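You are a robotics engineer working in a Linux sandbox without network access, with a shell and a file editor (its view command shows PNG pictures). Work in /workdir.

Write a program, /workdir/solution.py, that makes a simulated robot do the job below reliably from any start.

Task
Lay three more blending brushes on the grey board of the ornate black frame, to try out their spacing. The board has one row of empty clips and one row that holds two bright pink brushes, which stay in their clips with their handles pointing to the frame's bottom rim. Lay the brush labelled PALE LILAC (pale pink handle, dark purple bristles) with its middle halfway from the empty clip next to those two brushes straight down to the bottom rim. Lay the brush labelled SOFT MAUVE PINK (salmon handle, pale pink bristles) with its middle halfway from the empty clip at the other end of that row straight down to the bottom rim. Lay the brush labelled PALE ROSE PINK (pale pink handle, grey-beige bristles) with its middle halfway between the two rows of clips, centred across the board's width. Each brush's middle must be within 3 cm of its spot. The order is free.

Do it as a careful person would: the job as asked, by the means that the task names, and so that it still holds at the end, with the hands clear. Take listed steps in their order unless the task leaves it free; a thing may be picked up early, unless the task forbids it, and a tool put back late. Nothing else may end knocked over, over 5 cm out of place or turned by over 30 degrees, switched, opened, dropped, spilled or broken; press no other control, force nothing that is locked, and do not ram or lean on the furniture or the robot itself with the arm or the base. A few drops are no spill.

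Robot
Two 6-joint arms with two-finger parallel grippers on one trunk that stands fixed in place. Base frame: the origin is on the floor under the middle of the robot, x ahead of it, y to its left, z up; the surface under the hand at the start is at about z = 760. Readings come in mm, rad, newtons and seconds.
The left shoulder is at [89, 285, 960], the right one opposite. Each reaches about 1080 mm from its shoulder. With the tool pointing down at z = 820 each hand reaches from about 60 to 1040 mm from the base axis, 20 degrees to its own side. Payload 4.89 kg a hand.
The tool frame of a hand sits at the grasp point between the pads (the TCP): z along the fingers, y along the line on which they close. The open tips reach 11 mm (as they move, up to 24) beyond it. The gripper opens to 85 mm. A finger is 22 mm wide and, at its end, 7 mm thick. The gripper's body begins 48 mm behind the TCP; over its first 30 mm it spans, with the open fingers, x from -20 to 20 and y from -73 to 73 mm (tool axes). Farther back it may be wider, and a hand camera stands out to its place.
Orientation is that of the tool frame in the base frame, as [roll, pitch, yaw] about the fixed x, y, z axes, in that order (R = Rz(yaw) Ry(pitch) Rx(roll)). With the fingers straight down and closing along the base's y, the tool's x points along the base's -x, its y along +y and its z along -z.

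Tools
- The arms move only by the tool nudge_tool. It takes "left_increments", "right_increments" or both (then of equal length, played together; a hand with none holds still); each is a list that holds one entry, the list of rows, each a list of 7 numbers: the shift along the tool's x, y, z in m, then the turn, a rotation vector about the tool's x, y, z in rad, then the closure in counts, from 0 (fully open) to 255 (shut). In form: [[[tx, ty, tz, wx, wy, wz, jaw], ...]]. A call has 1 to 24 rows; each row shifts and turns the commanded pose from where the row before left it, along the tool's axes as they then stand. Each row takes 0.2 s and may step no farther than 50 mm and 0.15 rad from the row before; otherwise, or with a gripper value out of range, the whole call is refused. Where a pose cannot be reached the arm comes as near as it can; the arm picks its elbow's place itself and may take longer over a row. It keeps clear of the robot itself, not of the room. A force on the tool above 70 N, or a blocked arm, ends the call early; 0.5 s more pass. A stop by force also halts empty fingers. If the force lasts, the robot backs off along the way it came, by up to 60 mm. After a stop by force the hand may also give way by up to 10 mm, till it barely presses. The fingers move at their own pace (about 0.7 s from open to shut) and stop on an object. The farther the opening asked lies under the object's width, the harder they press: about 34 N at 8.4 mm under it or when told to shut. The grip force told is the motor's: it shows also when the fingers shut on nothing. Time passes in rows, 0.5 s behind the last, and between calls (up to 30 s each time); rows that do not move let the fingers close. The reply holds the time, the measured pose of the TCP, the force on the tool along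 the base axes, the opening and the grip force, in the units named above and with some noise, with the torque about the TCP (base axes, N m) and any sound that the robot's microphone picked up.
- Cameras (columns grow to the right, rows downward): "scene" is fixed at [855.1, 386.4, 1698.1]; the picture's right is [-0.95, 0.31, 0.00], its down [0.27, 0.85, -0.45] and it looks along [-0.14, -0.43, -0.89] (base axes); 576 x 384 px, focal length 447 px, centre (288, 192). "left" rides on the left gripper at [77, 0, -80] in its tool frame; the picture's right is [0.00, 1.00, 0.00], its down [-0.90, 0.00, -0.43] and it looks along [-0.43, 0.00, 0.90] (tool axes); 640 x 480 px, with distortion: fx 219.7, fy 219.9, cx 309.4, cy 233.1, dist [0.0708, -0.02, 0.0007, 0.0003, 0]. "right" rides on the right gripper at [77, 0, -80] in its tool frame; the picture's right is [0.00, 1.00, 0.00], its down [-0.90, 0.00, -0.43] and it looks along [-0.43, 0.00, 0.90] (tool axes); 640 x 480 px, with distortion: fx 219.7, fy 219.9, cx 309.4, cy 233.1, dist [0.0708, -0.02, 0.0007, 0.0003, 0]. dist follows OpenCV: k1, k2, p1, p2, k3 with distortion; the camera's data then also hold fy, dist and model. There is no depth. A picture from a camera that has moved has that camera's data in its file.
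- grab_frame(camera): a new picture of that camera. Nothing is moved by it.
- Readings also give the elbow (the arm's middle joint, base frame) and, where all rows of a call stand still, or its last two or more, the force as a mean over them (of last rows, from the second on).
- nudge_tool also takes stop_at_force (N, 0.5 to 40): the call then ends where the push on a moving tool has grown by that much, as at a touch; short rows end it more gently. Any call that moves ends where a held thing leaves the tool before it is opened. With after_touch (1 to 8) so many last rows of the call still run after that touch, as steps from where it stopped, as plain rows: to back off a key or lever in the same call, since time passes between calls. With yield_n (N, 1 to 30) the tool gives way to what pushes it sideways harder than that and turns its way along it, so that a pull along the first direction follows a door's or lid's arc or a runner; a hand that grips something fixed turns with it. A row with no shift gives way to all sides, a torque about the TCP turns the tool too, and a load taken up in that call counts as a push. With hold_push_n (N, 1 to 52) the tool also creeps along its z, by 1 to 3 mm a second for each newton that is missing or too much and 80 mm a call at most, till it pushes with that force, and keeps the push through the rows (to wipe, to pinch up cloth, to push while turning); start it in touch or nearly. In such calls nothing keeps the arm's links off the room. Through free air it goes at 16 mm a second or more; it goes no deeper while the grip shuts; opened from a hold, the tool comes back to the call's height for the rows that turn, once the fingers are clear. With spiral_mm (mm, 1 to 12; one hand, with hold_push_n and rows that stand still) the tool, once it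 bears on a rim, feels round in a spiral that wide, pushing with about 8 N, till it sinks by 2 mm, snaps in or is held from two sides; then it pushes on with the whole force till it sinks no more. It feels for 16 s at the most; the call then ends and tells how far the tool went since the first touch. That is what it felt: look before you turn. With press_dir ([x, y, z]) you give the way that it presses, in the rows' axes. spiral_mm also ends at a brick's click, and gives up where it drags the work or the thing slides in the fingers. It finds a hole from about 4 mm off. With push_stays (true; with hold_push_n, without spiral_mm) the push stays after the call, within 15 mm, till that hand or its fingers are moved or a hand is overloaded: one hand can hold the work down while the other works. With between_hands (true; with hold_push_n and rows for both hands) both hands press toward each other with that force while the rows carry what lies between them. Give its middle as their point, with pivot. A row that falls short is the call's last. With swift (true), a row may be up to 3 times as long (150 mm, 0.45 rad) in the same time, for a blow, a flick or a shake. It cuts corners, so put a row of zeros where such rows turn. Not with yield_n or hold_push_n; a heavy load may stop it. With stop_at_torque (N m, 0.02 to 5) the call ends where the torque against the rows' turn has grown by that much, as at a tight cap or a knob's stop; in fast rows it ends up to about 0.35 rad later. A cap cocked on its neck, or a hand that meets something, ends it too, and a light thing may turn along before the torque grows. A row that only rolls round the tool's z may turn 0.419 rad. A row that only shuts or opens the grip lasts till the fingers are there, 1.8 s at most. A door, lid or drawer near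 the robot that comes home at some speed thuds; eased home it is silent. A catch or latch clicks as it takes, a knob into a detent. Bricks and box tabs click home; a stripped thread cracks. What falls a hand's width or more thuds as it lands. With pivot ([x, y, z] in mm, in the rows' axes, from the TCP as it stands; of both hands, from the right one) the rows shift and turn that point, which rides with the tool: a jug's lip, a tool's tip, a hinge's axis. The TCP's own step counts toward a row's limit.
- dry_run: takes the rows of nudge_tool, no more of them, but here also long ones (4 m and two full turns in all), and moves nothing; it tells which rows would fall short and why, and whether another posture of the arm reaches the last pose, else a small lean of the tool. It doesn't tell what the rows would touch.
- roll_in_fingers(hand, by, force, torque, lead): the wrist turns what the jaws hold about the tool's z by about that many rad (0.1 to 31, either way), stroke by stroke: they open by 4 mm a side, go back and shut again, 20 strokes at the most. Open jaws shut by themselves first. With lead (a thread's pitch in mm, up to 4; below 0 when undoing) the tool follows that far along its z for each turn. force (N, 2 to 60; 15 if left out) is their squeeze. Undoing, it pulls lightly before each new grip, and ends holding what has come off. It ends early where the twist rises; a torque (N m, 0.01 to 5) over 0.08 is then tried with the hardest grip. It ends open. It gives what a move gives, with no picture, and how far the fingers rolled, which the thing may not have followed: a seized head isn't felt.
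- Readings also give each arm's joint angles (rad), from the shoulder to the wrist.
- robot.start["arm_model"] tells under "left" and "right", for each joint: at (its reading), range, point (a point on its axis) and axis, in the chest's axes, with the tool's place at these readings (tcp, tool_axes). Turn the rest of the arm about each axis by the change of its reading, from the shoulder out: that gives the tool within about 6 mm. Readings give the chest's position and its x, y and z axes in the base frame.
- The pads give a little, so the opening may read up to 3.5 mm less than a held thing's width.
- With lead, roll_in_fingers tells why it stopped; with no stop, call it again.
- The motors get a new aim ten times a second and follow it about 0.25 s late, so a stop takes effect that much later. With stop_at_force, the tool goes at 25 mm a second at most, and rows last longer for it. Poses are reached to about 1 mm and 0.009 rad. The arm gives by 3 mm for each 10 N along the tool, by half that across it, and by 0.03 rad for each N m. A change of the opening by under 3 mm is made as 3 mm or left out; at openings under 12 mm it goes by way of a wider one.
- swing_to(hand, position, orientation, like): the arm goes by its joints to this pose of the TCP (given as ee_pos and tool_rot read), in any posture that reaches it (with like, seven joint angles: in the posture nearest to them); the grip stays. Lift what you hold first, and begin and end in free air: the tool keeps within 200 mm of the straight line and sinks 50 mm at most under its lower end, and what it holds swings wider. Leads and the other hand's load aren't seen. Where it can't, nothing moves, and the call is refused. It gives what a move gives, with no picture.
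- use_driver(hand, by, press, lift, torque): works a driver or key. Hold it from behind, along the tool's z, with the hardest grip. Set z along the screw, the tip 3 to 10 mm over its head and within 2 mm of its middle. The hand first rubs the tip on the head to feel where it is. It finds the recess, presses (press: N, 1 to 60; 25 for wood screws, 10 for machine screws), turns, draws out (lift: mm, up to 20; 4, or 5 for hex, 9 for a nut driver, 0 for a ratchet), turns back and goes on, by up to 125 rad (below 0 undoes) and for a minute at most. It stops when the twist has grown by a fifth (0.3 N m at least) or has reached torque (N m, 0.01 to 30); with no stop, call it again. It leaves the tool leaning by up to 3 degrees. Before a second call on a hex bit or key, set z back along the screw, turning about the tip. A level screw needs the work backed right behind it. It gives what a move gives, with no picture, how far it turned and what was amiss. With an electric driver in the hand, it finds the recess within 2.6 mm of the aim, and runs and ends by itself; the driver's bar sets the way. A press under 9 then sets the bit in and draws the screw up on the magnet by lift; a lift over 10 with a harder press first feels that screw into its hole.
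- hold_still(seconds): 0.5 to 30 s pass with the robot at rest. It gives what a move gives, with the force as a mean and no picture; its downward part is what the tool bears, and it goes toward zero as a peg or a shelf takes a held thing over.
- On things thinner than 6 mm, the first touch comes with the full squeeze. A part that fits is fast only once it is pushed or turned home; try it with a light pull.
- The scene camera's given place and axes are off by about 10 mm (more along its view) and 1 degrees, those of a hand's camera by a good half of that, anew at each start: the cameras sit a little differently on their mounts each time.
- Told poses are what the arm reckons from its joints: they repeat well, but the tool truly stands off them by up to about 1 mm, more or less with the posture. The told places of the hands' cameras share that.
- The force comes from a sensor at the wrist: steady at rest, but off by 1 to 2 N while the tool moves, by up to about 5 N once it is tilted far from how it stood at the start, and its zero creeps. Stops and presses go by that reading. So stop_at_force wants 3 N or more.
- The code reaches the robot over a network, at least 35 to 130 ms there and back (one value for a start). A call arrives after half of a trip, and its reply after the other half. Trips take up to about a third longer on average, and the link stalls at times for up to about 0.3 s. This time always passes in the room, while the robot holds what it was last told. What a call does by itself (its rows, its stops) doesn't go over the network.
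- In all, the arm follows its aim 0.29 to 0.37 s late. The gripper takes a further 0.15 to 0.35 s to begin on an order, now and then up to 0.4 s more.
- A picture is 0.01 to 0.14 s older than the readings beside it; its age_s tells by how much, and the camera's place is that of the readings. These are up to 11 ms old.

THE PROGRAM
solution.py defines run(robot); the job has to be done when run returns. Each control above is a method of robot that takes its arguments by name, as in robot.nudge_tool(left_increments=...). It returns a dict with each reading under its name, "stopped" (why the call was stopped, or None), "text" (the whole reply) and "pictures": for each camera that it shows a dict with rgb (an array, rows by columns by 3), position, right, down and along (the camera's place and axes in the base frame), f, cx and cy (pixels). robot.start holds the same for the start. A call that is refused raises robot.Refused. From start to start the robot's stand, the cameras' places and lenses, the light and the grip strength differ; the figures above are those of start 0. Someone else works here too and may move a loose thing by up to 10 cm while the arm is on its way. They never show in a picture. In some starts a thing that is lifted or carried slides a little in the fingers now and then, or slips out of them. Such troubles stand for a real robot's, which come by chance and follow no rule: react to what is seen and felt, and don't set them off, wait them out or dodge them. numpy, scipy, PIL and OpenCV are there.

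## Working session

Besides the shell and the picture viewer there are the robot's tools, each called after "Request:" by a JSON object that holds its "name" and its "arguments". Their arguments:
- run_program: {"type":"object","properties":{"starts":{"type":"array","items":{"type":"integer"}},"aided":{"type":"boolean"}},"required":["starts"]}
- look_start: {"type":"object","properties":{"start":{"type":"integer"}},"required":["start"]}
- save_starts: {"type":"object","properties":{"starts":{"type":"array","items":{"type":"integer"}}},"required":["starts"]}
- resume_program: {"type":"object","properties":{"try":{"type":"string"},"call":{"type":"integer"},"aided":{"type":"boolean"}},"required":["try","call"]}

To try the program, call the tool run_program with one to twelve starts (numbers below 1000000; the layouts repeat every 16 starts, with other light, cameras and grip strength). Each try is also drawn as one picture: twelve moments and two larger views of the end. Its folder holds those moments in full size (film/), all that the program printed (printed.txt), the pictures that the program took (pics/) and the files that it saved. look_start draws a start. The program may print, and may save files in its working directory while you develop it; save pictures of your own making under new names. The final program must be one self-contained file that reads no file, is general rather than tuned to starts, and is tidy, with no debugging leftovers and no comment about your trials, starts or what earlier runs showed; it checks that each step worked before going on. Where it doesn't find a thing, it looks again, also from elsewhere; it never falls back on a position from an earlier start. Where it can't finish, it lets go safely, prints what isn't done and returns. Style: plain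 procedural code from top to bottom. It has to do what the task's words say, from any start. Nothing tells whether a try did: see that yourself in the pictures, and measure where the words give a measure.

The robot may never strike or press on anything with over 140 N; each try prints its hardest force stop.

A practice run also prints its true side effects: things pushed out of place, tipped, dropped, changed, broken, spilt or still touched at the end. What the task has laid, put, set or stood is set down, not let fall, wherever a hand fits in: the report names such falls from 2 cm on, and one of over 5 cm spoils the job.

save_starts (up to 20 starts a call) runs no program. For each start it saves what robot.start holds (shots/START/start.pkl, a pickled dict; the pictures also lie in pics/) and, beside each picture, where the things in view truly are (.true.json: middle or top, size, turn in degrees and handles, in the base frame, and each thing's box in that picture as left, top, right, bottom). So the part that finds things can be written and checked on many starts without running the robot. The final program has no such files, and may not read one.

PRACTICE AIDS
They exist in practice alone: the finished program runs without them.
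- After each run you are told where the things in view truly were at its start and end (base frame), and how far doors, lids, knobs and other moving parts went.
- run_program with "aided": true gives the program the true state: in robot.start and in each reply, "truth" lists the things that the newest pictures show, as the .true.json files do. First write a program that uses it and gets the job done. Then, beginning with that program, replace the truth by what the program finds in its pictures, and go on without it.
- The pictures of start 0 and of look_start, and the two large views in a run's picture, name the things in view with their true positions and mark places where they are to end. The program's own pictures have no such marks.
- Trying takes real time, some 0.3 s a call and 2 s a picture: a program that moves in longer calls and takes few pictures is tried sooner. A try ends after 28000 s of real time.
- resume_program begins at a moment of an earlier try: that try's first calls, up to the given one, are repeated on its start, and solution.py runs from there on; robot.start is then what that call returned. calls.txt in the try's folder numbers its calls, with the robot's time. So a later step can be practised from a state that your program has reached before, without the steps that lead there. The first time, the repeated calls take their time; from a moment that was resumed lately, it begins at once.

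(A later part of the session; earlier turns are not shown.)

```bash
cd /workdir && ls runs/005_start9 && cut -c1-260 runs/005_start9/txt.txt | head -150
```

```text
calls.txt
film
film.png
job.pkl
log.pkl
pics
printed.txt
solution.py
txt.txt
2.1 park( right) -> None
   PIC 0 scene [593.9 271.0 992.6] o=85.3 816,226,772/-11/0 828,269,772/8/0 775,-229,772/9/0
   PIC 1 left [820.7 199.1 889.5] o=85.3 816,226,772/-11/0 828,269,772/8/0 775,-229,772/9/0
   PIC 2 left [864.0 143.6 853.7] o=85.3 816,226,772/-11/0 828,269,772/8/0 775,-229,772/9/0
   PIC 3 left [864.0 5.6 843.2] o=85.3 816,226,772/-11/0 828,269,772/8/0 775,-229,772/9/0
   PIC 4 left [838.7 -11.2 920.6] o=85.3 816,226,772/-11/0 828,269,772/8/0 775,-229,772/9/0
   PIC 5 left [836.5 133.5 853.2] o=85.3 816,226,772/-11/0 828,269,772/8/0 775,-229,772/9/0
13.8 mount_error([V V V V V] {origin:[741.5 -11.0 769.0] yaw:-0.01 length:310.0 width:254.0}) -> [-0.81 2.37 6.6 -0.00 -0.00 0.00]
13.8 locate_board( [V V V V V]) -> True
13.8 find_brushes([V] [823.5 -10.5 774.5] 124.7) -> [{pose:[820.6 -104.2 774.5 -0.02 -0.00] colours:[0.52 0.35 0.01 -0.03 1.04]} {pose:[828.9 -69.4 774.5 0.03 -0.00] colours:[0.38 0.16 0.02 -0.05 1.04]}]
13.8 read_board([V V V V V] {origin:[746.6 -10.3 769.0] yaw:-0.00 length:307.3 width:249.4}) -> {clips:[[108.5 -27.2] [108.5 12.3] [108.0 53.8] [107.0 93.8] [261.0 -32.2] [262.5 -66.7] [260.0 14.3] [259.0 59.3] [263.0 100.8] [108.5 -93.7] [108.5 -58.9]] pink:[
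   PIC 6 left [800.4 233.6 950.9] o=85.3 816,226,772/-11/0 828,269,772/8/0 775,-229,772/9/0
18.9 find_brushes([V] [807.3 234.2 765.5] 170) -> [{pose:[824.6 305.7 765.5 -0.03 0.00] colours:[0.20 -0.02 0.37 0.09 0.38]} {pose:[827.6 268.9 765.5 0.13 0.00] colours:[0.14 -0.03 0.10 0.01 0.74]} {pose:[815.7 225.7 765.5 -0.19 0.00] colours:[0.06 -0.01 0.03 
18.9 look_for( left [PALE ROSE PINK SOFT MAUVE PINK PALE LILAC]) -> {PALE ROSE PINK:[815.7 225.7 765.5 -0.19 0.00] SOFT MAUVE PINK:[827.6 268.9 765.5 0.13 0.00]}
18.9 goal_pose( left PALE ROSE PINK) -> [184.6 0.00 5.5 -0.49 0.00]
   PIC 7 left [856.7 259.3 860.6] o=85.3 816,226,772/-11/0 828,269,772/8/0 775,-229,772/9/0
   PIC 8 left [840.2 180.6 860.0] o=85.3 816,226,772/-11/0 828,269,772/8/0 775,-229,772/9/0
23.8 find_brushes([V V] [815.7 225.7 765.5] 115) -> [{pose:[827.1 269.0 765.0 0.13 -0.01] colours:[0.14 -0.03 0.09 0.01 0.77]} {pose:[823.9 305.9 764.9 -0.03 -0.00] colours:[0.21 -0.02 0.37 0.08 0.40]} {pose:[815.2 225.6 765.6 -0.20 0.01] colours:[0.06 -0.01 0
23.8 measure_brush( left PALE ROSE PINK [815.7 225.7 765.5 -0.19 0.00]) -> [[815.2 225.6 765.6 -0.20 0.01] [[827.1 269.0 765.0 0.13 -0.01] [823.9 305.9 764.9 -0.03 -0.00]] V]
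23.8 choose_grasp( left V [815.2 225.6 765.6 -0.20 0.01]) -> [0 22.6 0.32 0.31]
   PIC 9 left [806.4 226.9 828.1] o=22.4 766,203,772/-11/0 828,269,772/8/0 775,-229,772/9/0
   fit [815.2 225.6 765.6 -0.20 0.01] -> [[831.3 235.6 765.7 -0.17 0.01] 0.11]
26.8 pick_up( left PALE ROSE PINK [815.2 225.6 765.6 -0.20 0.01]) -> moved
   PIC 10 left [839.9 180.7 860.1] o=85.3 759,200,772/-11/0 828,269,772/8/0 775,-229,772/9/0
   PIC 11 left [855.3 258.7 860.3] o=85.3 759,200,772/-11/0 828,269,772/8/0 775,-229,772/9/0
31.0 find_brushes([V V] [815.2 225.6 765.5] 115) -> [{pose:[757.4 199.9 765.8 -0.20 -0.00] colours:[0.06 -0.01 0.03 -0.02 0.73]} {pose:[827.0 268.9 765.8 0.13 -0.01] colours:[0.14 -0.03 0.10 0.01 0.76]} {pose:[823.9 305.7 765.7 -0.03 -0.00] colours:[0.21 -0.03
   PIC 12 left [808.4 225.3 950.0] o=85.3 759,200,772/-11/0 828,269,772/8/0 775,-229,772/9/0
33.9 find_brushes([V] [815.2 225.6 765.5] 170) -> [{pose:[758.2 199.6 765.5 -0.20 -0.00] colours:[0.06 -0.00 0.03 -0.02 0.73]} {pose:[824.2 305.8 765.5 -0.03 0.00] colours:[0.20 -0.02 0.37 0.09 0.38]} {pose:[827.4 269.0 765.5 0.13 -0.00] colours:[0.14 -0.03 0.
   PIC 13 left [797.7 232.3 860.8] o=85.3 759,200,772/-11/0 828,269,772/8/0 775,-229,772/9/0
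   PIC 14 left [781.6 154.6 859.8] o=85.3 759,200,772/-11/0 828,269,772/8/0 775,-229,772/9/0
37.9 find_brushes([V V] [758.2 199.6 765.5] 115) -> [{pose:[827.8 268.7 766.2 0.13 -0.00] colours:[0.15 -0.04 0.10 0.01 0.76]} {pose:[824.5 305.1 766.4 -0.02 -0.00] colours:[0.22 -0.03 0.01 0.01 0.23]} {pose:[758.6 199.6 766.5 -0.20 0.00] colours:[0.06 -0.01 0
37.9 measure_brush( left PALE ROSE PINK [815.2 225.6 765.6 -0.20 0.01]) -> [[758.6 199.6 766.5 -0.20 0.00] [[827.8 268.7 766.2 0.13 -0.00] [824.5 305.1 766.4 -0.02 -0.00]] V]
37.9 choose_grasp( left V [758.6 199.6 766.5 -0.20 0.00]) -> [0 22.6 0.32 0.31]
   PIC 15 left [751.5 201.6 828.4] o=22.8 759,200,772/-11/0 828,269,772/8/0 775,-229,772/9/0
   fit [758.6 199.6 766.5 -0.20 0.00] -> [[758.7 199.8 766.5 -0.19 0.00] 0.99]
44.5 feel_down( left [751.3 201.3 784.2] -0.19) -> True
   PIC 16 left [751.3 201.4 787.7] o=22.8 759,200,772/-11/0 828,269,772/8/0 775,-229,772/9/0
   fit [758.7 199.8 766.5 -0.19 0.00] -> [[758.8 200.0 766.5 -0.19 0.00] 0.96]
46.7 pick_up( left PALE ROSE PINK [758.6 199.6 766.5 -0.20 0.00]) -> [[-0.55 0.00 22.5] [-0.95 0.00 0.31]]
STOP stopped in row 3 (left hand): the held thing left the tool; the commanded pose is now the measured one
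49.2 bring_over( left [[-0.55 0.00 22.5] [-0.95 0.00 0.31]] [931.2 -10.8 774.5 -0.49 0.00]) -> [[924.6 -7.2 795.7] -0.50]
49.2 carry_and_lay( left PALE ROSE PINK [[-0.55 0.00 22.5] [-0.95 0.00 0.31]]) -> [758.7 199.5 807.1 -0.19 0.01]
   PIC 17 left [798.2 233.1 860.4] o=85.3 754,201,772/-11/0 828,269,772/8/0 775,-229,772/9/0
   PIC 18 left [783.1 154.3 859.9] o=85.3 754,201,772/-11/0 828,269,772/8/0 775,-229,772/9/0
54.8 find_brushes([V V] [758.7 199.5 765.5] 115) -> [{pose:[827.4 268.6 766.7 0.13 -0.00] colours:[0.15 -0.04 0.10 0.01 0.75]} {pose:[824.3 304.9 766.9 -0.03 0.00] colours:[0.22 -0.03 0.01 0.00 0.23]} {pose:[753.3 201.2 767.1 -0.20 0.00] colours:[0.06 -0.01 0.
54.8 measure_brush( left PALE ROSE PINK [758.7 199.5 807.1 -0.19 0.01]) -> [[753.3 201.2 767.1 -0.20 0.00] [[827.4 268.6 766.7 0.13 -0.00] [824.3 304.9 766.9 -0.03 0.00] [850.4 288.2 763.9 0.02 0.01]] V]
54.8 choose_grasp( left V [753.3 201.2 767.1 -0.20 0.00]) -> [0 22.6 0.32 0.31]
   PIC 19 left [746.5 202.7 829.2] o=23.1 754,201,772/-11/0 828,269,772/8/0 775,-229,772/9/0
   fit [753.3 201.2 767.1 -0.20 0.00] -> [[753.1 201.5 767.1 -0.19 0.00] 0.99]
61.5 feel_down( left [745.8 203.0 784.8] -0.19) -> True
   PIC 20 left [746.3 203.4 787.8] o=23.1 754,201,772/-11/0 828,269,772/8/0 775,-229,772/9/0
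   fit [753.1 201.5 767.1 -0.19 0.00] -> [[753.0 201.3 767.1 -0.20 0.00] 0.92]
63.8 pick_up( left PALE ROSE PINK [753.3 201.2 767.1 -0.20 0.00]) -> [[-0.24 -0.00 21.7] [-0.95 -0.00 0.31]]
65.1 bring_over( left [[-0.24 -0.00 21.7] [-0.95 -0.00 0.31]] [931.2 -10.8 774.5 -0.49 0.00]) -> [[925.1 -7.5 795.1] -0.49]
   PIC 21 left [924.8 -7.6 829.2] o=11.9 929,-10,813/-29/0 828,269,772/8/0 775,-229,772/9/0
   fit [931.0 -10.9 808.6 -0.49 0.01] -> [[928.9 -10.6 808.6 -0.50 0.00] 0.66]
68.1 check_board( left V) -> {origin:[747.4 -10.9 769.0] yaw:0.00 length:307.3 width:249.4}
68.1 bring_over( left [[1.66 -0.78 21.1] [-0.95 -0.01 0.31]] [931.9 -10.2 774.5 -0.49 0.00]) -> [[927.9 -7.2 795.1] -0.48]
71.7 feel_down( left [927.9 -7.2 787.1] -0.48) -> True
71.7 carry_and_lay( left PALE ROSE PINK [[-0.24 -0.00 21.7] [-0.95 -0.00 0.31]]) -> [932.4 -10.5 776.3 -0.48 -0.00]
   PIC 22 left [916.9 36.8 873.9] o=85.3 932,-10,781/-28/0 828,269,772/8/0 775,-229,772/9/0
   PIC 23 left [883.6 -27.6 873.7] o=85.3 932,-10,781/-28/0 828,269,772/8/0 775,-229,772/9/0
77.3 find_brushes([V V] [932.4 -10.5 774.5] 115) -> [{pose:[932.3 -10.7 775.3 -0.48 0.00] colours:[0.06 -0.02 0.04 -0.03 0.93]} {pose:[828.2 -70.8 773.1 0.02 -0.03] colours:[0.34 0.14 0.02 -0.04 1.07]} {pose:[819.6 -105.5 773.5 -0.00 0.01] colours:[0.44 0.28 0
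77.3 measure_brush( left PALE ROSE PINK [932.4 -10.5 776.3 -0.48 -0.00]) -> [[932.3 -10.7 775.3 -0.48 0.00] [[828.2 -70.8 773.1 0.02 -0.03] [819.6 -105.5 773.5 -0.00 0.01] [867.2 -95.1 774.6 -0.07 0.12]] V]
77.3 check_board( left V) -> {origin:[746.8 -10.4 769.0] yaw:0.00 length:307.3 width:249.4}
77.3 off_spot( {origin:[746.8 -10.4 769.0] yaw:0.00 length:307.3 width:249.4} PALE ROSE PINK [932.3 -10.7 775.3 -0.48 0.00]) -> [1.08 0.94]
77.3 goal_pose( left SOFT MAUVE PINK) -> [71.5 89.8 5.5 -0.35 0.00]
   PIC 24 left [865.6 234.5 859.5] o=85.3 932,-10,781/-28/0 828,269,772/8/0 775,-229,772/9/0
   PIC 25 left [855.5 311.7 860.6] o=85.3 932,-10,781/-28/0 828,269,772/8/0 775,-229,772/9/0
82.9 find_brushes([V V] [827.6 268.9 765.5] 115) -> [{pose:[824.0 305.4 766.2 -0.03 -0.01] colours:[0.21 -0.02 0.37 0.09 0.38]} {pose:[827.1 268.8 766.6 0.13 -0.01] colours:[0.14 -0.03 0.10 0.01 0.72]} {pose:[821.0 342.6 766.5 -0.03 0.00] colours:[0.38 0.06 0.
82.9 measure_brush( left SOFT MAUVE PINK [827.6 268.9 765.5 0.13 0.00]) -> [[827.1 268.8 766.6 0.13 -0.01] [[824.0 305.4 766.2 -0.03 -0.01] [821.0 342.6 766.5 -0.03 0.00]] V]
82.9 choose_grasp( left V [827.1 268.8 766.6 0.13 -0.01]) -> [0 22.6 -0.01 0.00]
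   PIC 26 left [827.3 269.9 825.8] o=22.8 932,-10,781/-28/0 828,269,772/8/0 775,-229,772/9/0
   fit [827.1 268.8 766.6 0.13 -0.01] -> [[827.3 268.6 766.6 0.13 -0.01] 0.99]
91.1 feel_down( left [827.5 268.6 782.2] 0.13) -> True
   PIC 27 left [827.3 269.2 785.5] o=22.8 932,-10,781/-28/0 828,269,772/8/0 775,-229,772/9/0
   fit [827.3 268.6 766.6 0.13 -0.01] -> [[826.8 268.9 766.6 0.13 -0.01] 0.97]
93.5 pick_up( left SOFT MAUVE PINK [827.1 268.8 766.6 0.13 -0.01]) -> [[0.42 -0.00 19.0] [-1.00 0.01 -0.00]]
STOP stopped in row 3 (left hand): the held thing left the tool; the commanded pose is now the measured one
96.2 bring_over( left [[0.42 -0.00 19.0] [-1.00 0.01 -0.00]] [818.4 79.3 774.5 -0.35 0.00]) -> [[818.8 79.2 793.5] -0.36]
96.2 carry_and_lay( left SOFT MAUVE PINK [[0.42 -0.00 19.0] [-1.00 0.01 -0.00]]) -> [826.7 269.1 807.0 0.13 -0.00]
   PIC 28 left [864.0 234.4 860.7] o=85.3 932,-10,781/-28/0 814,267,772/8/0 775,-229,772/9/0
   PIC 29 left [855.2 312.2 860.1] o=85.3 932,-10,781/-28/0 814,267,772/8/0 775,-229,772/9/0
102.4 find_brushes([V V] [826.7 269.1 765.5] 115) -> [{pose:[824.1 305.4 766.3 -0.03 -0.01] colours:[0.21 -0.02 0.37 0.09 0.38]} {pose:[813.6 266.8 766.3 0.14 -0.01] colours:[0.14 -0.03 0.10 0.01 0.70]} {pose:[821.2 342.8 766.5 -0.02 -0.00] colours:[0.39 0.06 
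102.4 measure_brush( left SOFT MAUVE PINK [826.7 269.1 807.0 0.13 -0.00]) -> [[813.6 266.8 766.3 0.14 -0.01] [[824.1 305.4 766.3 -0.03 -0.01] [821.2 342.8 766.5 -0.02 -0.00]] V]
102.4 choose_grasp( left V [813.6 266.8 766.3 0.14 -0.01]) -> [0 22.6 -0.01 0.00]
   PIC 30 left [813.0 268.4 826.0] o=22.8 932,-10,781/-28/0 814,267,772/8/0 775,-229,772/9/0
   fit [813.6 266.8 766.3 0.14 -0.01] -> [[813.3 266.5 766.3 0.15 -0.01] 0.99]
110.7 feel_down( left [813.7 266.6 782.0] 0.15) -> True
   PIC 31 left [814.2 266.2 785.7] o=22.8 932,-10,781/-28/0 814,267,772/8/0 775,-229,772/9/0
   fit [813.3 266.5 766.3 0.15 -0.01] -> [[813.3 266.6 766.3 0.15 -0.01] 0.97]
113.1 pick_up( left SOFT MAUVE PINK [813.6 266.8 766.3 0.14 -0.01]) -> [[0.42 0.00 19.3] [-1.00 0.00 -0.00]]
114.4 bring_over( left [[0.42 0.00 19.3] [-1.00 0.00 -0.00]] [818.4 79.3 774.5 -0.35 0.00]) -> [[818.8 79.2 793.8] -0.35]
   PIC 32 left [819.3 78.9 825.1] o=11.6 932,-10,781/-28/0 817,79,811/-20/1 775,-229,772/9/0
   fit [819.1 79.0 805.8 -0.35 0.01] -> [[815.8 78.9 805.8 -0.37 0.01] 0.98]
116.7 check_board( left V) -> {origin:[746.9 -11.0 769.0] yaw:-0.00 length:307.3 width:249.4}
116.7 bring_over( left [[3.5 -1.19 19.3] [-1.00 -0.01 -0.00]] [818.5 78.8 774.5 -0.35 0.00]) -> [[822.1 78.8 793.8] -0.34]
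120.3 feel_down( left [822.1 78.8 785.8] -0.34) -> True
120.3 carry_and_lay( left SOFT MAUVE PINK [[0.42 0.00 19.3] [-1.00 0.00 -0.00]]) -> [818.1 79.0 775.6 -0.35 0.00]
   PIC 33 left [862.1 106.0 860.5] o=85.3 932,-10,781/-28/0 819,80,781/-19/0 775,-229,772/9/0
   PIC 34 left [835.7 30.6 860.3] o=85.3 932,-10,781/-28/0 819,80,781/-19/0 775,-229,772/9/0
126.0 find_brushes([V V] [818.1 79.0 774.5] 115) -> [{pose:[818.0 79.7 774.7 -0.34 -0.00] colours:[0.15 -0.04 0.10 0.01 0.74]} {pose:[932.3 -10.7 775.4 -0.48 0.00] colours:[0.07 -0.01 0.03 -0.03 0.86]}]
126.0 measure_brush( left SOFT MAUVE PINK [818.1 79.0 775.6 -0.35 0.00]) -> [[818.0 79.7 774.7 -0.34 -0.00] [[932.3 -10.7 775.4 -0.48 0.00]] V]
126.0 check_board( left V) -> {origin:[746.9 -10.7 769.0] yaw:0.00 length:307.3 width:249.4}
126.0 off_spot( {origin:[746.9 -10.7 769.0] yaw:0.00 length:307.3 width:249.4} SOFT MAUVE PINK [818.0 79.7 774.7 -0.34 -0.00]) -> [18.0 0.40]
130.3 park( left) -> None
   PIC 35 scene [540.9 401.5 978.0] o=85.3 932,-10,781/-28/0 819,80,781/-19/0 775,-229,772/9/0
   PIC 36 right [817.4 -220.6 888.7] o=85.3 932,-10,781/-28/0 819,80,781/-19/0 775,-229,772/9/0
   PIC 37 right [860.2 -167.9 853.5] o=85.3 932,-10,781/-28/0 819,80,781/-19/0 775,-229,772/9/0
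   PIC 38 right [862.6 -26.2 842.0] o=85.3 932,-10,781/-28/0 819,80,781/-19/0 775,-229,772/9/0
   PIC 39 right [838.8 -10.5 918.2] o=85.3 932,-10,781/-28/0 819,80,781/-19/0 775,-229,772/9/0
   PIC 40 right [835.6 -154.5 854.8] o=85.3 932,-10,781/-28/0 819,80,781/-19/0 775,-229,772/9/0
142.6 mount_error([V V V V V] {origin:[741.3 -11.4 769.0] yaw:-0.00 length:310.0 width:254.0}) -> [-1.52 -3.2 2.94 -0.00 0.00 0.01]
142.6 locate_board( [V V V V V]) -> True
   PIC 41 right [798.8 -253.0 949.8] o=85.3 932,-10,781/-28/0 819,80,781/-19/0 775,-229,772/9/0
146.8 find_brushes([V] [806.8 -253.7 765.5] 170) -> [{pose:[772.1 -377.3 765.5 0.08 -0.00] colours:[0.17 0.37 -0.05 0.06 0.24]} {pose:[793.7 -400.9 765.5 0.12 -0.00] colours:[0.24 0.39 0.09 0.20 0.76]} {pose:[778.6 -351.3 765.5 0.09 0.00] colours:[0.10 0.26 -0
146.8 look_for( right [PALE LILAC]) -> {PALE LILAC:[774.7 -228.5 765.5 0.13 0.00]}
146.8 goal_pose( right PALE LILAC) -> [71.2 -20.2 5.5 0.28 0.00]
   PIC 42 right [812.0 -262.7 858.7] o=85.3 932,-10,781/-28/0 819,80,781/-19/0 775,-229,772/9/0
   PIC 43 right [800.8 -183.6 860.2] o=85.3 932,-10,781/-28/0 819,80,781/-19/0 775,-229,772/9/0
151.2 find_brushes([V V] [774.7 -228.5 765.5] 115) -> [{pose:[775.2 -321.4 766.0 0.01 0.00] colours:[0.10 0.10 -0.26 0.25 0.43]} {pose:[786.2 -259.0 764.7 -0.10 -0.02] colours:[0.10 0.09 0.24 -0.10 0.58]} {pose:[776.7 -293.3 764.6 -0.03 -0.02] colours:[0.10 0.
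151.2 measure_brush( right PALE LILAC [774.7 -228.5 765.5 0.13 0.00]) -> [[773.7 -227.9 763.7 0.16 -0.02] [[775.2 -321.4 766.0 0.01 0.00] [786.2 -259.0 764.7 -0.10 -0.02] [776.7 -293.3 764.6 -0.03 -0.02]] V]
151.2 choose_grasp( right V [773.7 -227.9 763.7 0.16 -0.02]) -> [6 20.2 -0.02 0.00]
   PIC 44 right [780.4 -227.2 826.3] o=20.4 932,-10,781/-28/0 819,80,781/-19/0 775,-229,772/9/0
   fit [773.7 -227.9 763.7 0.16 -0.02] -> [[774.1 -227.9 763.7 0.15 -0.02] 0.91]
158.8 feel_down( right [780.5 -226.9 779.3] 0.15) -> True
   PIC 45 right [780.8 -226.5 784.9] o=20.4 932,-10,781/-28/0 819,80,781/-19/0 775,-229,772/9/0
   fit [774.1 -227.9 763.7 0.15 -0.02] -> [[773.7 -228.2 763.7 0.15 -0.02] 0.91]
161.1 pick_up( right PALE LILAC [773.7 -227.9 763.7 0.16 -0.02]) -> [[6.8 -0.00 21.5] [-1.00 0.00 0.00]]
162.3 bring_over( right [[6.8 -0.00 21.5] [-1.00 0.00 0.00]] [817.7 -28.8 774.5 0.28 0.00]) -> [[824.3 -27.0 796.0] 0.28]
   PIC 46 right [824.1 -27.7 824.9] o=8.8 932,-10,781/-28/0 819,80,781/-19/0 815,-30,812/16/8
   fit [817.4 -29.6 803.4 0.28 -0.01] -> [[813.3 -31.0 803.4 0.27 -0.01] 1.00]
165.7 check_board( right V) -> {origin:[746.6 -8.6 769.0] yaw:-0.00 length:307.7 width:250.0}
165.7 bring_over( right [[11.2 -0.13 21.5] [-1.00 -0.01 0.00]] [817.7 -29.1 774.5 0.27 0.00]) -> [[828.4 -25.9 796.0] 0.28]
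170.1 feel_down( right [828.4 -25.9 788.0] 0.28) -> True
170.1 carry_and_lay( right PALE LILAC [[6.8 -0.00 21.5] [-1.00 0.00 0.00]]) -> [818.3 -28.4 772.5 0.28 0.00]
   PIC 47 right [838.1 19.1 859.6] o=85.3 932,-10,781/-28/0 819,80,781/-19/0 820,-30,781/16/0
   PIC 48 right [859.8 -56.0 860.1] o=85.3 932,-10,781/-28/0 819,80,781/-19/0 820,-30,781/16/0
176.3 find_brushes([V V] [818.3 -28.4 774.5] 115) -> [{pose:[820.5 -103.7 774.4 -0.02 -0.00] colours:[0.57 0.40 0.01 -0.04 1.06]} {pose:[828.1 -68.8 774.5 0.03 -0.01] colours:[0.41 0.18 0.02 -0.05 1.06]} {pose:[818.5 -29.1 772.6 0.28 -0.03] colours:[0.11 0.09 
176.3 measure_brush( right PALE LILAC [818.3 -28.4 772.5 0.28 0.00]) -> [[818.5 -29.1 772.6 0.28 -0.03] [[820.5 -103.7 774.4 -0.02 -0.00] [828.1 -68.8 774.5 0.03 -0.01] [817.4 80.9 774.5 -0.34 0.01] [931.8 -9.9 775.4 -0.49 0.02]] V]
176.3 check_board( right V) -> {origin:[746.7 -8.6 769.0] yaw:-0.00 length:307.7 width:250.0}
176.3 off_spot( {origin:[746.7 -8.6 769.0] yaw:-0.00 length:307.7 width:250.0} PALE LILAC [818.5 -29.1 772.6 0.28 -0.03]) -> [18.9 -0.33]
   PIC 49 right [858.9 -19.3 901.4] o=85.3 932,-10,781/-28/0 819,80,781/-19/0 820,-30,781/16/0
180.5 check_board( right V) -> {origin:[746.1 -9.1 769.0] yaw:-0.00 length:307.7 width:250.0}
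   fit [932.3 -10.7 775.3 -0.48 0.00] -> [[930.6 -9.3 775.3 -0.49 0.00] 0.92]
180.5 off_spot( {origin:[746.1 -9.1 769.0] yaw:-0.00 length:307.7 width:250.0} PALE ROSE PINK [930.6 -9.3 775.3 -0.49 0.00]) -> [0.06 0.93]
   fit [818.0 79.7 774.7 -0.34 -0.00] -> [[817.8 80.7 774.7 -0.34 -0.00] 0.95]
180.5 off_spot( {origin:[746.1 -9.1 769.0] yaw:-0.00 length:307.7 width:250.0} SOFT MAUVE PINK [817.8 80.7 774.7 -0.34 -0.00]) -> [18.5 0.40]
   fit [818.5 -29.1 772.6 0.28 -0.03] -> [[818.7 -29.7 772.6 0.27 -0.03] 0.77]
180.5 off_spot( {origin:[746.1 -9.1 769.0] yaw:-0.00 length:307.7 width:250.0} PALE LILAC [818.7 -29.7 772.6 0.27 -0.03]) -> [19.5 -0.33]
```

```bash
cd /workdir && ls . dev; cat dev/p1.py
```

```text
.:
dev
pics
runs
shots
solution.py
start0

dev:
E.pkl
V.pkl
a.png
aided1.py
aided2.py
b.png
base.py
dbg.py
m1.py
m2.py
m3.py
m4.py
m5.py
mont.py
p1.py
p2.py
sc0.png
sc1.png
sc2.png
sc3.png
sol.py
t1.py
t2.py
t3.py
t4.py
t5.py
vis.py
"""Lay three labelled blending brushes on the grey board of the ornate frame.

Lengths are in mm and angles in rad. A brush's pose is [x, y, z, yaw, pitch]:
the middle of its axis and the way from its handle to its head. Places on the
board are (u, v): u up from the bottom rim, v to the left of the centre line.
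"""
import itertools

import cv2
import numpy as np
from scipy import ndimage
from scipy.optimize import least_squares
from scipy.spatial.transform import Rotation

TABLE_Z = 760.0

# A blending brush: half width and half thickness at stations along its axis.
STATIONS = [-74.5, -73, -70, -62, -52, -42, -32, -22, -12, 0, 12, 24, 37, 40, 46, 56, 66, 72, 74.5]
HALF_WIDTH = [0.5, 3.4, 5.9, 8.2, 9.9, 10.4, 10.1, 9.1, 7.2, 4.8, 3.7, 3.2, 3.2, 6.3, 10.3, 12.2, 10.3, 6.3, 0.5]
HALF_THICK = [0.5, 2.0, 3.2, 4.5, 5.3, 5.6, 5.4, 4.9, 4.2, 3.4, 2.9, 2.7, 2.7, 3.0, 3.0, 3.0, 3.0, 3.0, 0.5]
HALF_LENGTH = 74.5
HEAD_START, HEAD_MIDDLE, HEAD_TOP = 37.0, 56.0, 18.0
AXIS_HEIGHT, LABEL_HEIGHT = 5.5, 10.5

# Colours as tints (see tints()): the handle's red and blue, the bristles' red, blue and lightness.
LILAC, MAUVE, ROSE = "PALE LILAC", "SOFT MAUVE PINK", "PALE ROSE PINK"
COLOURS = {
    ROSE: (0.065, -0.005, 0.035, -0.025, 0.78),
    MAUVE: (0.14, -0.03, 0.09, 0.01, 0.75),
    LILAC: (0.10, 0.10, 0.20, 0.15, 0.31),
}
COLOUR_SPREAD = np.array([0.025, 0.025, 0.05, 0.045, 0.25])

# The frame and its clips (half sizes along u and v).
BOARD_HEIGHT, FRAME_HEIGHT, FRAME_WIDTH = 9.0, 18.0, 70.0
CLIP_PLATE, CLIP_TONGUE, CLIP_HEIGHT = (12.0, 8.0), (4.0, 10.0), 12.0

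# The gripper and how it is moved.
SIDE = {"left": 1, "right": -1}
WIDE_OPEN, TIP_REACH, FINGER_HALF_WIDTH, FINGER_THICK = 85.0, 24.0, 11.0, 7.0
TOUCH_FORCE = 4.0
CARRY_Z = TABLE_Z + 42
TILTS = np.radians([0, 10, 18, 25])
SPOT_TOLERANCE = 21.0


# ------------------------------------------------------------------ pictures

def heading(yaw, pitch=0.0):
    """Columns: forward, left and up of something turned by yaw, nose up by pitch."""
    cy, sy, cp, sp = np.cos(yaw), np.sin(yaw), np.cos(pitch), np.sin(pitch)
    return np.array([[cy * cp, -sy, -cy * sp], [sy * cp, cy, -sy * sp], [sp, 0.0, cp]])


def wrap(angle):
    return (angle + np.pi) % (2 * np.pi) - np.pi


def tints(rgb):
    """Red over green, blue over green and lightness, with the colour cast taken out."""
    img = cv2.GaussianBlur(np.asarray(rgb, np.float32), (0, 0), 0.6)
    px = img[::3, ::3].reshape(-1, 3)
    level = max(np.percentile(px[:, 1], 85), 10.0)
    plain = px[(px[:, 1] > 0.5 * level) & (px.max(1) < 250) & (np.ptp(px, axis=1) < 0.25 * px[:, 1])]
    if len(plain) > 100:
        img = img / np.median(plain / plain[:, 1:2], axis=0)
    r, g, b = np.moveaxis(img / level, 2, 0)
    return np.dstack([(r - g) / (r + g + 0.15), (b - g) / (b + g + 0.15), (r + g + b) / 3]).astype(np.float32)


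def make_view(picture, tool=None):
    """A picture with its camera; tool is (place, axes, opening) of the gripper it rides on."""
    u, _, vt = np.linalg.svd(np.array([picture["right"], picture["down"], picture["along"]], float).T)
    lens = np.array([[picture["f"], 0, picture["cx"] - 0.5],
                     [0, picture.get("fy", picture["f"]), picture["cy"] - 0.5], [0, 0, 1.0]])
    return {"tints": tints(picture["rgb"]), "place": np.array(picture["position"], float), "axes": u @ vt,
            "lens": lens, "dist": np.array(picture.get("dist", np.zeros(5)), float), "tool": tool}


def remount(view, error):
    """The view with its camera shifted and turned by the error of its mount."""
    return dict(view, place=view["place"] + view["axes"] @ error[:3],
                axes=view["axes"] @ Rotation.from_rotvec(error[3:]).as_matrix())


def project(view, points):
    q = (points - view["place"]) @ view["axes"]
    x, y = (np.clip(q[..., i] / np.maximum(q[..., 2], 1.0), -3, 3) for i in (0, 1))
    k1, k2, p1, p2, k3 = view["dist"]
    r2 = x * x + y * y
    radial = 1 + r2 * (k1 + r2 * (k2 + r2 * k3))
    bent = np.stack([x * radial + 2 * p1 * x * y + p2 * (r2 + 2 * x * x),
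                     y * radial + 2 * p2 * x * y + p1 * (r2 + 2 * y * y)], -1)
    pixels = bent * np.diag(view["lens"])[:2] + view["lens"][:2, 2]
    pixels[r2 > 3.2] = -9
    return pixels


def rays(view, pixels):
    flat = cv2.undistortPoints(pixels.reshape(-1, 1, 2), view["lens"], view["dist"]).reshape(-1, 2)
    return np.c_[flat, np.ones(len(flat))] @ view["axes"].T


def behind_gripper(view, points):
    """Which points the hand's own fingers and body hide from its camera."""
    place, axes, opening = view["tool"]
    eye = (view["place"] - place) @ axes
    way = (points - view["place"]) @ axes
    tip = np.interp(opening, [25, 60, 85], [24, 20, 11])
    hidden = np.zeros(points.shape[:-1], bool)
    for face in (13.0, -13.0):
        share = (face - eye[0]) / np.minimum(way[..., 0], -1e-3)
        y, z = np.abs(eye[1] + share * way[..., 1]), eye[2] + share * way[..., 2]
        inner = np.interp(z, [-45, -30, -15], [-1, opening / 2 - 14, opening / 2 - 4])
        outer = opening / 2 + np.interp(z, [-50, -15, tip], [70, 28, 12])
        hidden |= (share < 1) & (z < tip + 5) & (y > inner) & (y < outer)
    return hidden


def sample(view, points):
    """The tints at a two-dimensional array of points, and which of them are in sight."""
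    pixels = project(view, points).astype(np.float32)
    seen = ((pixels > 2) & (pixels < np.array(view["tints"].shape[1::-1]) - 3)).all(-1)
    if view["tool"] is not None:
        seen &= ~behind_gripper(view, points)
    return cv2.remap(view["tints"], pixels, None, cv2.INTER_LINEAR), seen


def grid(origin, yaw, along, across):
    """A level grid of points around origin."""
    axes = heading(yaw)
    return np.asarray(origin, float) + along[:, None, None] * axes[:, 0] + across[None, :, None] * axes[:, 1]


def mount_error(views, board):
    """How a hand camera truly sits, from features seen in several views; None if too few agree."""
    centre = np.r_[np.mean([view["place"][:2] for view in views], axis=0), TABLE_Z + LABEL_HEIGHT]
    points = grid(centre, 0.0, np.arange(-200, 280, 0.7), np.arange(-320, 320, 0.7))
    sift = cv2.SIFT_create(3000, contrastThreshold=0.015)
    features = []
    for view in views:
        top, seen = sample(view, points)
        grey = (np.sqrt(np.clip(top[..., 2] / 1.2, 0, 1)) * 255).astype(np.uint8)
        keys, marks = sift.detectAndCompute(grey, cv2.erode(seen.astype(np.uint8), np.ones((15, 15))))
        at = np.array([[k.pt[1] * 0.7, k.pt[0] * 0.7, 0] for k in keys]).reshape(-1, 3) + points[0, 0]
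        features.append((at, project(view, at), marks))
    pairs = []
    for i, j in itertools.combinations([k for k, f in enumerate(features) if len(f[0]) > 10], 2):
        (at_i, px_i, marks_i), (at_j, px_j, marks_j) = features[i], features[j]
        near = (np.abs(at_i[:, None, 0] - at_j[:, 0]) < 25) & (np.abs(at_i[:, None, 1] - at_j[:, 1]) < 25)
        found = cv2.BFMatcher().knnMatch(marks_i, marks_j, k=2, mask=near.astype(np.uint8))
        good = np.array([(m[0].queryIdx, m[0].trainIdx) for m in found
                         if len(m) == 2 and m[0].distance < min(0.7 * m[1].distance, 260)])
        if len(good) > 5:
            pairs.append((i, j, px_i[good[:, 0]], px_j[good[:, 1]]))
    if len(pairs) < 3:
        return None

    def crossings(error):
        fixed = [remount(view, error) for view in views]
        gaps, places = [], []
        for i, j, px_i, px_j in pairs:
            ray_i, ray_j, base = rays(fixed[i], px_i), rays(fixed[j], px_j), fixed[j]["place"] - fixed[i]["place"]
            normal = np.cross(ray_i, ray_j)
            square = (normal ** 2).sum(1)
            gaps.append(normal @ base / np.sqrt(square))
            places.append(fixed[i]["place"] + ray_i * ((np.cross(base, ray_j) * normal).sum(1) / square)[:, None])
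        return np.concatenate(gaps), np.concatenate(places)

    # Features beside the frame are mostly letters on the brushes, which fix the height.
    lettering = beyond_board(board, crossings(np.zeros(6))[1]) > FRAME_WIDTH

    def misses(error):
        gaps, places = crossings(error)
        return np.r_[gaps, 0.4 * (places[lettering, 2] - TABLE_Z - LABEL_HEIGHT)]

    error = robust_fit(misses, np.zeros(6), np.zeros(6), np.array([5, 5, 10, 0.01, 0.01, 0.01]), (6.0, 2.0, 0.7))
    return error if (np.abs(crossings(error)[0]) < 0.8).sum() > 80 else None


def robust_fit(misses, first, prior, spread, scales):
    """Least squares that shrugs off misses far over the scale and stays near the prior."""
    def cost(x, scale):
        miss = misses(x) / scale
        return np.r_[np.sign(miss) * np.sqrt(np.log1p(miss ** 2)), (x - prior) / spread]

    x = np.array(first, float)
    for scale in scales:
        x = least_squares(cost, x, x_scale=spread, args=(scale,), max_nfev=25).x
    return x


def steepest_fall(profiles, offsets, reach):
    """Where each profile falls most over twice `reach` samples, and by how much."""
    smooth = ndimage.gaussian_filter1d(profiles, reach / 2, axis=1, mode="nearest")
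    fall = smooth[:, :-2 * reach] - smooth[:, 2 * reach:]
    inner = offsets[reach:-reach]
    best = np.argmax(fall * (1 - 0.3 * (inner / inner[-1]) ** 2), axis=1)
    return inner[best], fall[np.arange(len(best)), best]


# ----------------------------------------------------------------- the board

def on_board(board, u, v, height=0.0):
    return board["origin"] + heading(board["yaw"]) @ [u, v, height]


def to_board(board, points):
    return (points - board["origin"]) @ heading(board["yaw"])


def beyond_board(board, points):
    """How far points lie outside the board's outline (below 0: inside it)."""
    local = to_board(board, points)
    return np.maximum(np.abs(local[..., 0] - board["length"] / 2) - board["length"] / 2,
                      np.abs(local[..., 1]) - board["width"] / 2)


def extent(values):
    """The range over which values lie at least half as densely as they mostly do."""
    counts, edges = np.histogram(values, np.arange(values.min() - 7, values.max() + 9, 2.0))
    dense = np.flatnonzero(ndimage.uniform_filter1d(counts, 3) > np.median(counts) / 2)
    return edges[dense[0]], edges[dense[-1] + 1]


def find_board(views):
    """The light rectangle inside a black rim; its bottom is the end with the bright pink handles."""
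    points = grid([0, 0, TABLE_Z + BOARD_HEIGHT], 0.0, np.arange(400, 1350, 2.0), np.arange(-600, 600, 2.0))
    total, count = np.zeros(points.shape), np.zeros(points.shape[:2])
    for view in views:
        top, seen = sample(view, points)
        total += top * seen[..., None]
        count += seen
    top = total / np.maximum(count, 1)[..., None]
    pink = (top[..., 0] > 0.22) & (top[..., 1] > 0.02)
    light = ((top[..., 2] > 0.33) | pink).astype(np.uint8)
    black = (count > 0) & (light == 0)
    patches, n = ndimage.label(cv2.morphologyEx(light, cv2.MORPH_OPEN,
                                                cv2.getStructuringElement(cv2.MORPH_ELLIPSE, (15, 15))))
    best, best_share = None, 0.75
    for k in range(1, n + 1):
        if not 7000 < (patches == k).sum() < 35000:
            continue
        patch = ndimage.binary_fill_holes(ndimage.binary_dilation(patches == k, iterations=3, mask=light > 0))
        handles = pink & ndimage.binary_dilation(patch, iterations=5)
        if handles.sum() < 100:
            continue
        soft = ndimage.gaussian_filter(patch.astype(float), 3)
        slope = (np.gradient(soft, axis=0) + 1j * np.gradient(soft, axis=1))[ndimage.minimum_filter(count, 15) > 0]
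        square = np.angle((np.abs(slope) * np.exp(4j * np.angle(slope))).sum()) / 4
        yaws = wrap(square + np.arange(4) * np.pi / 2)
        sizes = [extent(points[patch] @ heading(yaw)[:, 0]) for yaw in yaws]
        turn = int(np.ptp(sizes[1]) > np.ptp(sizes[0]))
        if points[handles].mean(0) @ heading(yaws[turn])[:, 0] > np.mean(sizes[turn]):
            turn += 2
        along, across = sizes[turn], sizes[(turn + 1) % 4]
        board = {"origin": heading(yaws[turn]) @ [along[0], np.mean(across), TABLE_Z + BOARD_HEIGHT],
                 "yaw": yaws[turn], "length": np.ptp(along), "width": np.ptp(across)}
        rim = (np.abs(beyond_board(board, points) - 9) < 6) & (count > 0)
        if rim.sum() > 500 and black[rim].mean() > best_share:
            best, best_share = board, black[rim].mean()
    return best


def fit_board(views, board, resize):
    """Snap the board's outline to the rim's inner edge; also tells what share of the edge agreed."""
    along = np.linspace(0.03, 0.97, 40)
    ones = np.ones_like(along)
    u = np.r_[0 * ones, ones, along, along]
    v = np.r_[along, along, 0 * ones, ones] - 0.5
    outward = np.repeat([[-1.0, 0, 0], [1, 0, 0], [0, -1, 0], [0, 1, 0]], len(along), axis=0)

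    def outline(x):
        return x[:3] + np.c_[u * x[4], v * x[5], 0 * u] @ heading(x[3]).T

    x = prior = np.r_[board["origin"], board["yaw"], board["length"], board["width"]]
    spread = np.array([30, 30, 1e-3, 0.1, 60, 60] if resize else [3, 3, 1e-3, 0.01, 1e-3, 1e-3])
    share = 0.0
    for span in (14.0, 5.0) if resize else (6.0,):
        offsets = np.linspace(-span, span, 57)
        edge, normal = outline(x), outward @ heading(x[3]).T
        index, goal, in_sight = [], [], 0
        for view in views:
            top, seen = sample(view, edge[:, None] + offsets[:, None] * normal[:, None])
            usable = seen.all(1) & (top[..., 0].max(1) < 0.07)
            shift, fall = steepest_fall(top[..., 2], offsets, 6)
            keep = np.flatnonzero(usable & (fall > 0.1) & (top[:, -8:, 2].min(1) < 0.3))
            index.extend(keep)
            goal.extend(edge[keep] + shift[keep, None] * normal[keep])
            in_sight += usable.sum()
        if len(index) < 12:
            return board, 0.0

        def misses(x):
            return ((outline(x)[index] - goal) * normal[index]).sum(1)

        x = robust_fit(misses, x, prior, spread, (span / 3, 1.0))
        share = (np.abs(misses(x)) < 2.5).sum() / in_sight
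    return dict(board, origin=x[:3], yaw=x[3], length=x[4], width=x[5]), share


def find_clips(views, board, brushes):
    """The (u, v) of the clips that no brush covers, by the outline of their plates."""
    step = 0.5
    us, vs = np.arange(5, board["length"] - 5, step), np.arange(5, board["width"] - 5, step) - board["width"] / 2
    points = grid(on_board(board, 0, 0, 0.7), board["yaw"], us, vs)
    edges, weight = np.zeros((2,) + points.shape[:2]), np.zeros(points.shape[:2])
    for view in views:
        top, seen = sample(view, points)
        way = view["place"] - points
        worth = ndimage.minimum_filter(seen, 9) * way[..., 2] / np.linalg.norm(way, axis=-1) ** 2
        shade = np.log(top[..., 2] + 0.05)
        edges[0] += worth * np.minimum(np.abs(ndimage.gaussian_filter(shade, (1.2, 3), (1, 0))) / 0.03, 1)
        edges[1] += worth * np.minimum(np.abs(ndimage.gaussian_filter(shade, (3, 1.2), (0, 1))) / 0.03, 1)
        weight += worth
    edges /= np.maximum(weight, 1e-9)
    nu, nv = (round(half / step) for half in CLIP_PLATE)
    ends = ndimage.uniform_filter1d(edges[0], 2 * nv + 1, axis=1)
    sides = ndimage.uniform_filter1d(edges[1], 2 * nu + 1, axis=0)
    score = np.zeros(weight.shape)
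    score[nu:-nu, nv:-nv] = np.abs(ends[:-2 * nu, nv:-nv] * ends[2 * nu:, nv:-nv]
                                   * sides[nu:-nu, :-2 * nv] * sides[nu:-nu, 2 * nv:]) ** 0.25
    for pose in brushes:
        score[brush_distance(pose, points) < 18] = 0
    clips = []
    while score.max() > 0.25:
        i, j = np.unravel_index(np.argmax(score), score.shape)
        clips.append((us[i], vs[j]))
        score[np.ix_(np.abs(us - us[i]) < 40, np.abs(vs - vs[j]) < 26)] = 0
    return np.array(clips).reshape(-1, 2)


# --------------------------------------------------------------- the brushes

def half_width(s):
    return np.interp(s, STATIONS, HALF_WIDTH)


def half_thick(s):
    return np.interp(s, STATIONS, HALF_THICK)


def brush_distance(pose, points):
    """About how far points lie outside a brush's outline, seen from above."""
    local = (points[..., :2] - pose[:2]) @ heading(pose[3])[:2, :2]
    side, end = np.abs(local[..., 1]) - half_width(local[..., 0]), np.abs(local[..., 0]) - HALF_LENGTH
    return np.where(end > 0, np.hypot(end, np.maximum(side, 0)), side)


def rough_brushes(view, centre, radius):
    """Level poses at which the picture shows the shape of a pink, red or purple handle."""
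    step = 1.5
    steps = np.arange(-radius - 80, radius + 80, step)
    points = grid(centre, 0.0, steps, steps)
    top, seen = sample(view, points)
    red = top[..., 0] * np.clip((top[..., 2] + top[..., 0] - 0.3) / 0.15, 0, 1) * seen
    nearby = np.clip(ndimage.maximum_filter(red, 7), 0.055, 0.16)
    pinkish = np.clip((red / nearby - 0.3) / 0.4, 0, 1).astype(np.float32)
    dark = (np.clip((0.6 - top[..., 2]) / 0.2, 0, 1) * (1 - pinkish) * seen).astype(np.float32)
    patch = np.stack(np.meshgrid(*[np.arange(-48, 49) * step] * 2, indexing="ij"), -1)
    yaws = np.radians(np.arange(-180, 180, 4))
    scores = []
    for yaw in yaws:
        s, t = np.moveaxis(patch @ heading(yaw)[:2, :2], 2, 0)
        outside = np.abs(t) - half_width(s)
        neck, beside, grip, label = (np.float32(zone / zone.sum()) for zone in (
            (s > -8) & (s < 34) & (outside < -0.5),
            (s > -8) & (s < 32) & (outside > 1.5) & (outside < 5.5),
            (s > -66) & (s < -12) & (outside < -0.3) & (np.abs(t) > 4.5),
            (s > -68) & (s < -18) & (np.abs(t) < 3)))
        scores.append(np.maximum(cv2.filter2D(pinkish, -1, neck - beside), 0)
                      * np.sqrt(np.abs(cv2.filter2D(pinkish, -1, grip))) * (0.6 + 0.4 * cv2.filter2D(dark, -1, label)))
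    score, which = np.max(scores, axis=0), np.argmax(scores, axis=0)
    score[np.abs(points[..., :2] - centre[:2]).max(-1) > radius] = 0
    poses = []
    while score.max() > 0.15 and len(poses) < 24:
        at = np.unravel_index(np.argmax(score), score.shape)
        poses.append(np.r_[points[at], yaws[which[at]], 0.0])
        score[brush_distance(poses[-1], points) < 3] = 0
    return poses


def brush_colours(views, pose):
    """The colours of the brush at this pose, laid out as in COLOURS; NaN where out of sight."""
    axes = heading(pose[3], pose[4])
    neck = [[s, t, 1.5] for s in np.linspace(-6, 26, 17) for t in (-1.2, 0, 1.2)]
    head = [[HEAD_MIDDLE + s, t, HEAD_TOP - 3] for s in np.linspace(-7, 9, 7) for t in np.linspace(-4.5, 4.5, 5)]
    parts = []
    for local in (neck, head):
        looks = [sample(view, (pose[:3] + np.array(local) @ axes.T)[None]) for view in views]
        values = np.concatenate([top[seen] for top, seen in looks])
        parts.append(np.median(values, axis=0) if len(values) > 8 else np.full(3, np.nan))
    return np.r_[parts[0][:2], parts[1]]


def unlike(colours, others):
    """How far two sets of colours are apart; below 2 they count as the same."""
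    n = min(len(colours), len(others))
    return np.linalg.norm(np.nan_to_num(np.subtract(colours[:n], others[:n]) / COLOUR_SPREAD[:n], nan=9))


def silhouette(pose, eye):
    """Points on the outline of handle and neck as seen from eye, and their outward normals."""
    axes = heading(pose[3], pose[4])
    eye = (eye - pose[:3]) @ axes
    s = np.tile(np.arange(-68.0, 34, 3), 2)
    side = np.repeat([1.0, -1.0], len(s) // 2)
    ny, nz = side * eye[2] / np.hypot(*eye[1:]), -side * eye[1] / np.hypot(*eye[1:])
    a, b = half_width(s), half_thick(s)
    size = np.hypot(a * ny, b * nz)
    points, normals = np.c_[s, a * a * ny / size, b * b * nz / size], np.c_[0 * s, ny, nz]
    tip_centre, tip_size = np.array([4 - HALF_LENGTH, 0, 0]), np.array([4.5, 5.2, 3.0])
    sight = (eye - tip_centre) / np.linalg.norm(eye - tip_centre)
    tip_normals = np.array([[-1.0, t, 0] for t in np.linspace(-0.4, 0.4, 9)])
    tip_normals -= np.outer(tip_normals @ sight, sight)
    tip_normals /= np.linalg.norm(tip_normals, axis=1, keepdims=True)
    tips = tip_centre + tip_size ** 2 * tip_normals / np.linalg.norm(tip_size * tip_normals, axis=1, keepdims=True)
    return pose[:3] + np.r_[points, tips] @ axes.T, np.r_[normals, tip_normals] @ axes.T


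def handle_likeness(view, points, handle):
    """How much the picture has the handle's tint at these points (0 to 1), and which are in sight."""
    top, seen = sample(view, points)
    strength = top[..., :2] @ handle / max(handle @ handle, 1e-4)
    lit = np.clip((top[..., 2] + top[..., 0] - 0.15) / 0.3, 0, 1)
    return np.interp(strength, [0.2, 1.2, 1.8, 2.8], [0, 1, 1, 0]) * lit, seen


def shift_onto_brush(view, pose, handle):
    """The pose near the given one whose outline best encloses the handle's tint in this view."""
    edge, normal = silhouette(pose, view["place"])
    axes = heading(pose[3], pose[4])
    s = (edge - pose[:3]) @ axes[:, 0]
    tries = np.array(list(itertools.product(np.arange(-20, 21, 2.0), np.arange(-6, 7, 1.5), np.arange(-3, 4) * 0.03)))
    shifted = (edge + tries[:, None, :1] * axes[:, 0]
               + (tries[:, 1:2] + tries[:, 2:] * s)[..., None] * axes[:, 1])
    inside, seen = handle_likeness(view, shifted - 1.3 * normal, handle)
    outside, _ = handle_likeness(view, shifted + 1.5 * normal, handle)
    along, across, turn = tries[np.argmax(((inside - outside) * seen).sum(1))]
    return pose + np.r_[axes @ [along, across, 0], turn, 0]


def fit_brush(views, pose, handle, leeway):
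    """Snap a pose to the handle's edges, its height within about `leeway`.

    Also tells the share of the outline that agrees, in the view where it is least."""
    handle = np.asarray(handle[:2], float)
    pose = prior = np.mean([shift_onto_brush(view, pose, handle) for view in views], axis=0)
    share = 0.0
    for span in (5.0, 3.0, 2.4):
        offsets = np.arange(-span, span + 0.1, 0.2)
        edges, in_sight = [], []
        for view in views:
            edge, normal = silhouette(pose, view["place"])
            alike, seen = handle_likeness(view, edge[:, None] + offsets[:, None] * normal[:, None], handle)
            shift, fall = steepest_fall(alike, offsets, 5)
            keep = seen.all(1) & (fall > 0.15)
            if keep.sum() < 8:
                return pose, 0.0
            edges.append((view["place"], keep, (edge + shift[:, None] * normal)[keep], normal[keep]))
            in_sight.append(max(seen.all(1).sum(), 30))

        def misses(x):
            return [((silhouette(x, eye)[0][keep] - goal) * normal).sum(1) for eye, keep, goal, normal in edges]

        pose = robust_fit(lambda x: np.concatenate(misses(x)), pose, prior,
                          np.array([8, 8, leeway, 0.1, leeway / 60]), (span / 3,))
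        share = min((np.abs(miss) < 0.8).sum() / count for miss, count in zip(misses(pose), in_sight))
    return pose, share


def find_brushes(views, centre, radius):
    """Pose and colours of the brushes around centre that all the views agree on, the clearest first."""
    found = []
    for pose in rough_brushes(views[0], centre, radius):
        handle = brush_colours(views[:1], pose)[:2]
        if handle[0] > 0.03:
            pose, share = fit_brush(views, pose, handle, 10.0 if len(views) > 1 else 0.01)
            if share > 0.45:
                found.append((share, pose))
    brushes = []
    for share, pose in sorted(found, key=lambda item: -item[0]):
        axis = pose[:3] + np.outer(np.linspace(-60, 30, 10), heading(pose[3])[:, 0])
        if all((brush_distance(brush["pose"], axis) < 0).mean() < 0.5 for brush in brushes):
            brushes.append({"pose": pose, "colours": brush_colours(views, pose)})
    return brushes


def named(brushes, name):
    """The brush that has the colours of this name, or None."""
    fitting = [brush for brush in brushes if unlike(brush["colours"], COLOURS[name]) < 2
               and name == min(COLOURS, key=lambda other: unlike(brush["colours"], COLOURS[other]))]
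    return fitting[0] if fitting else None
```

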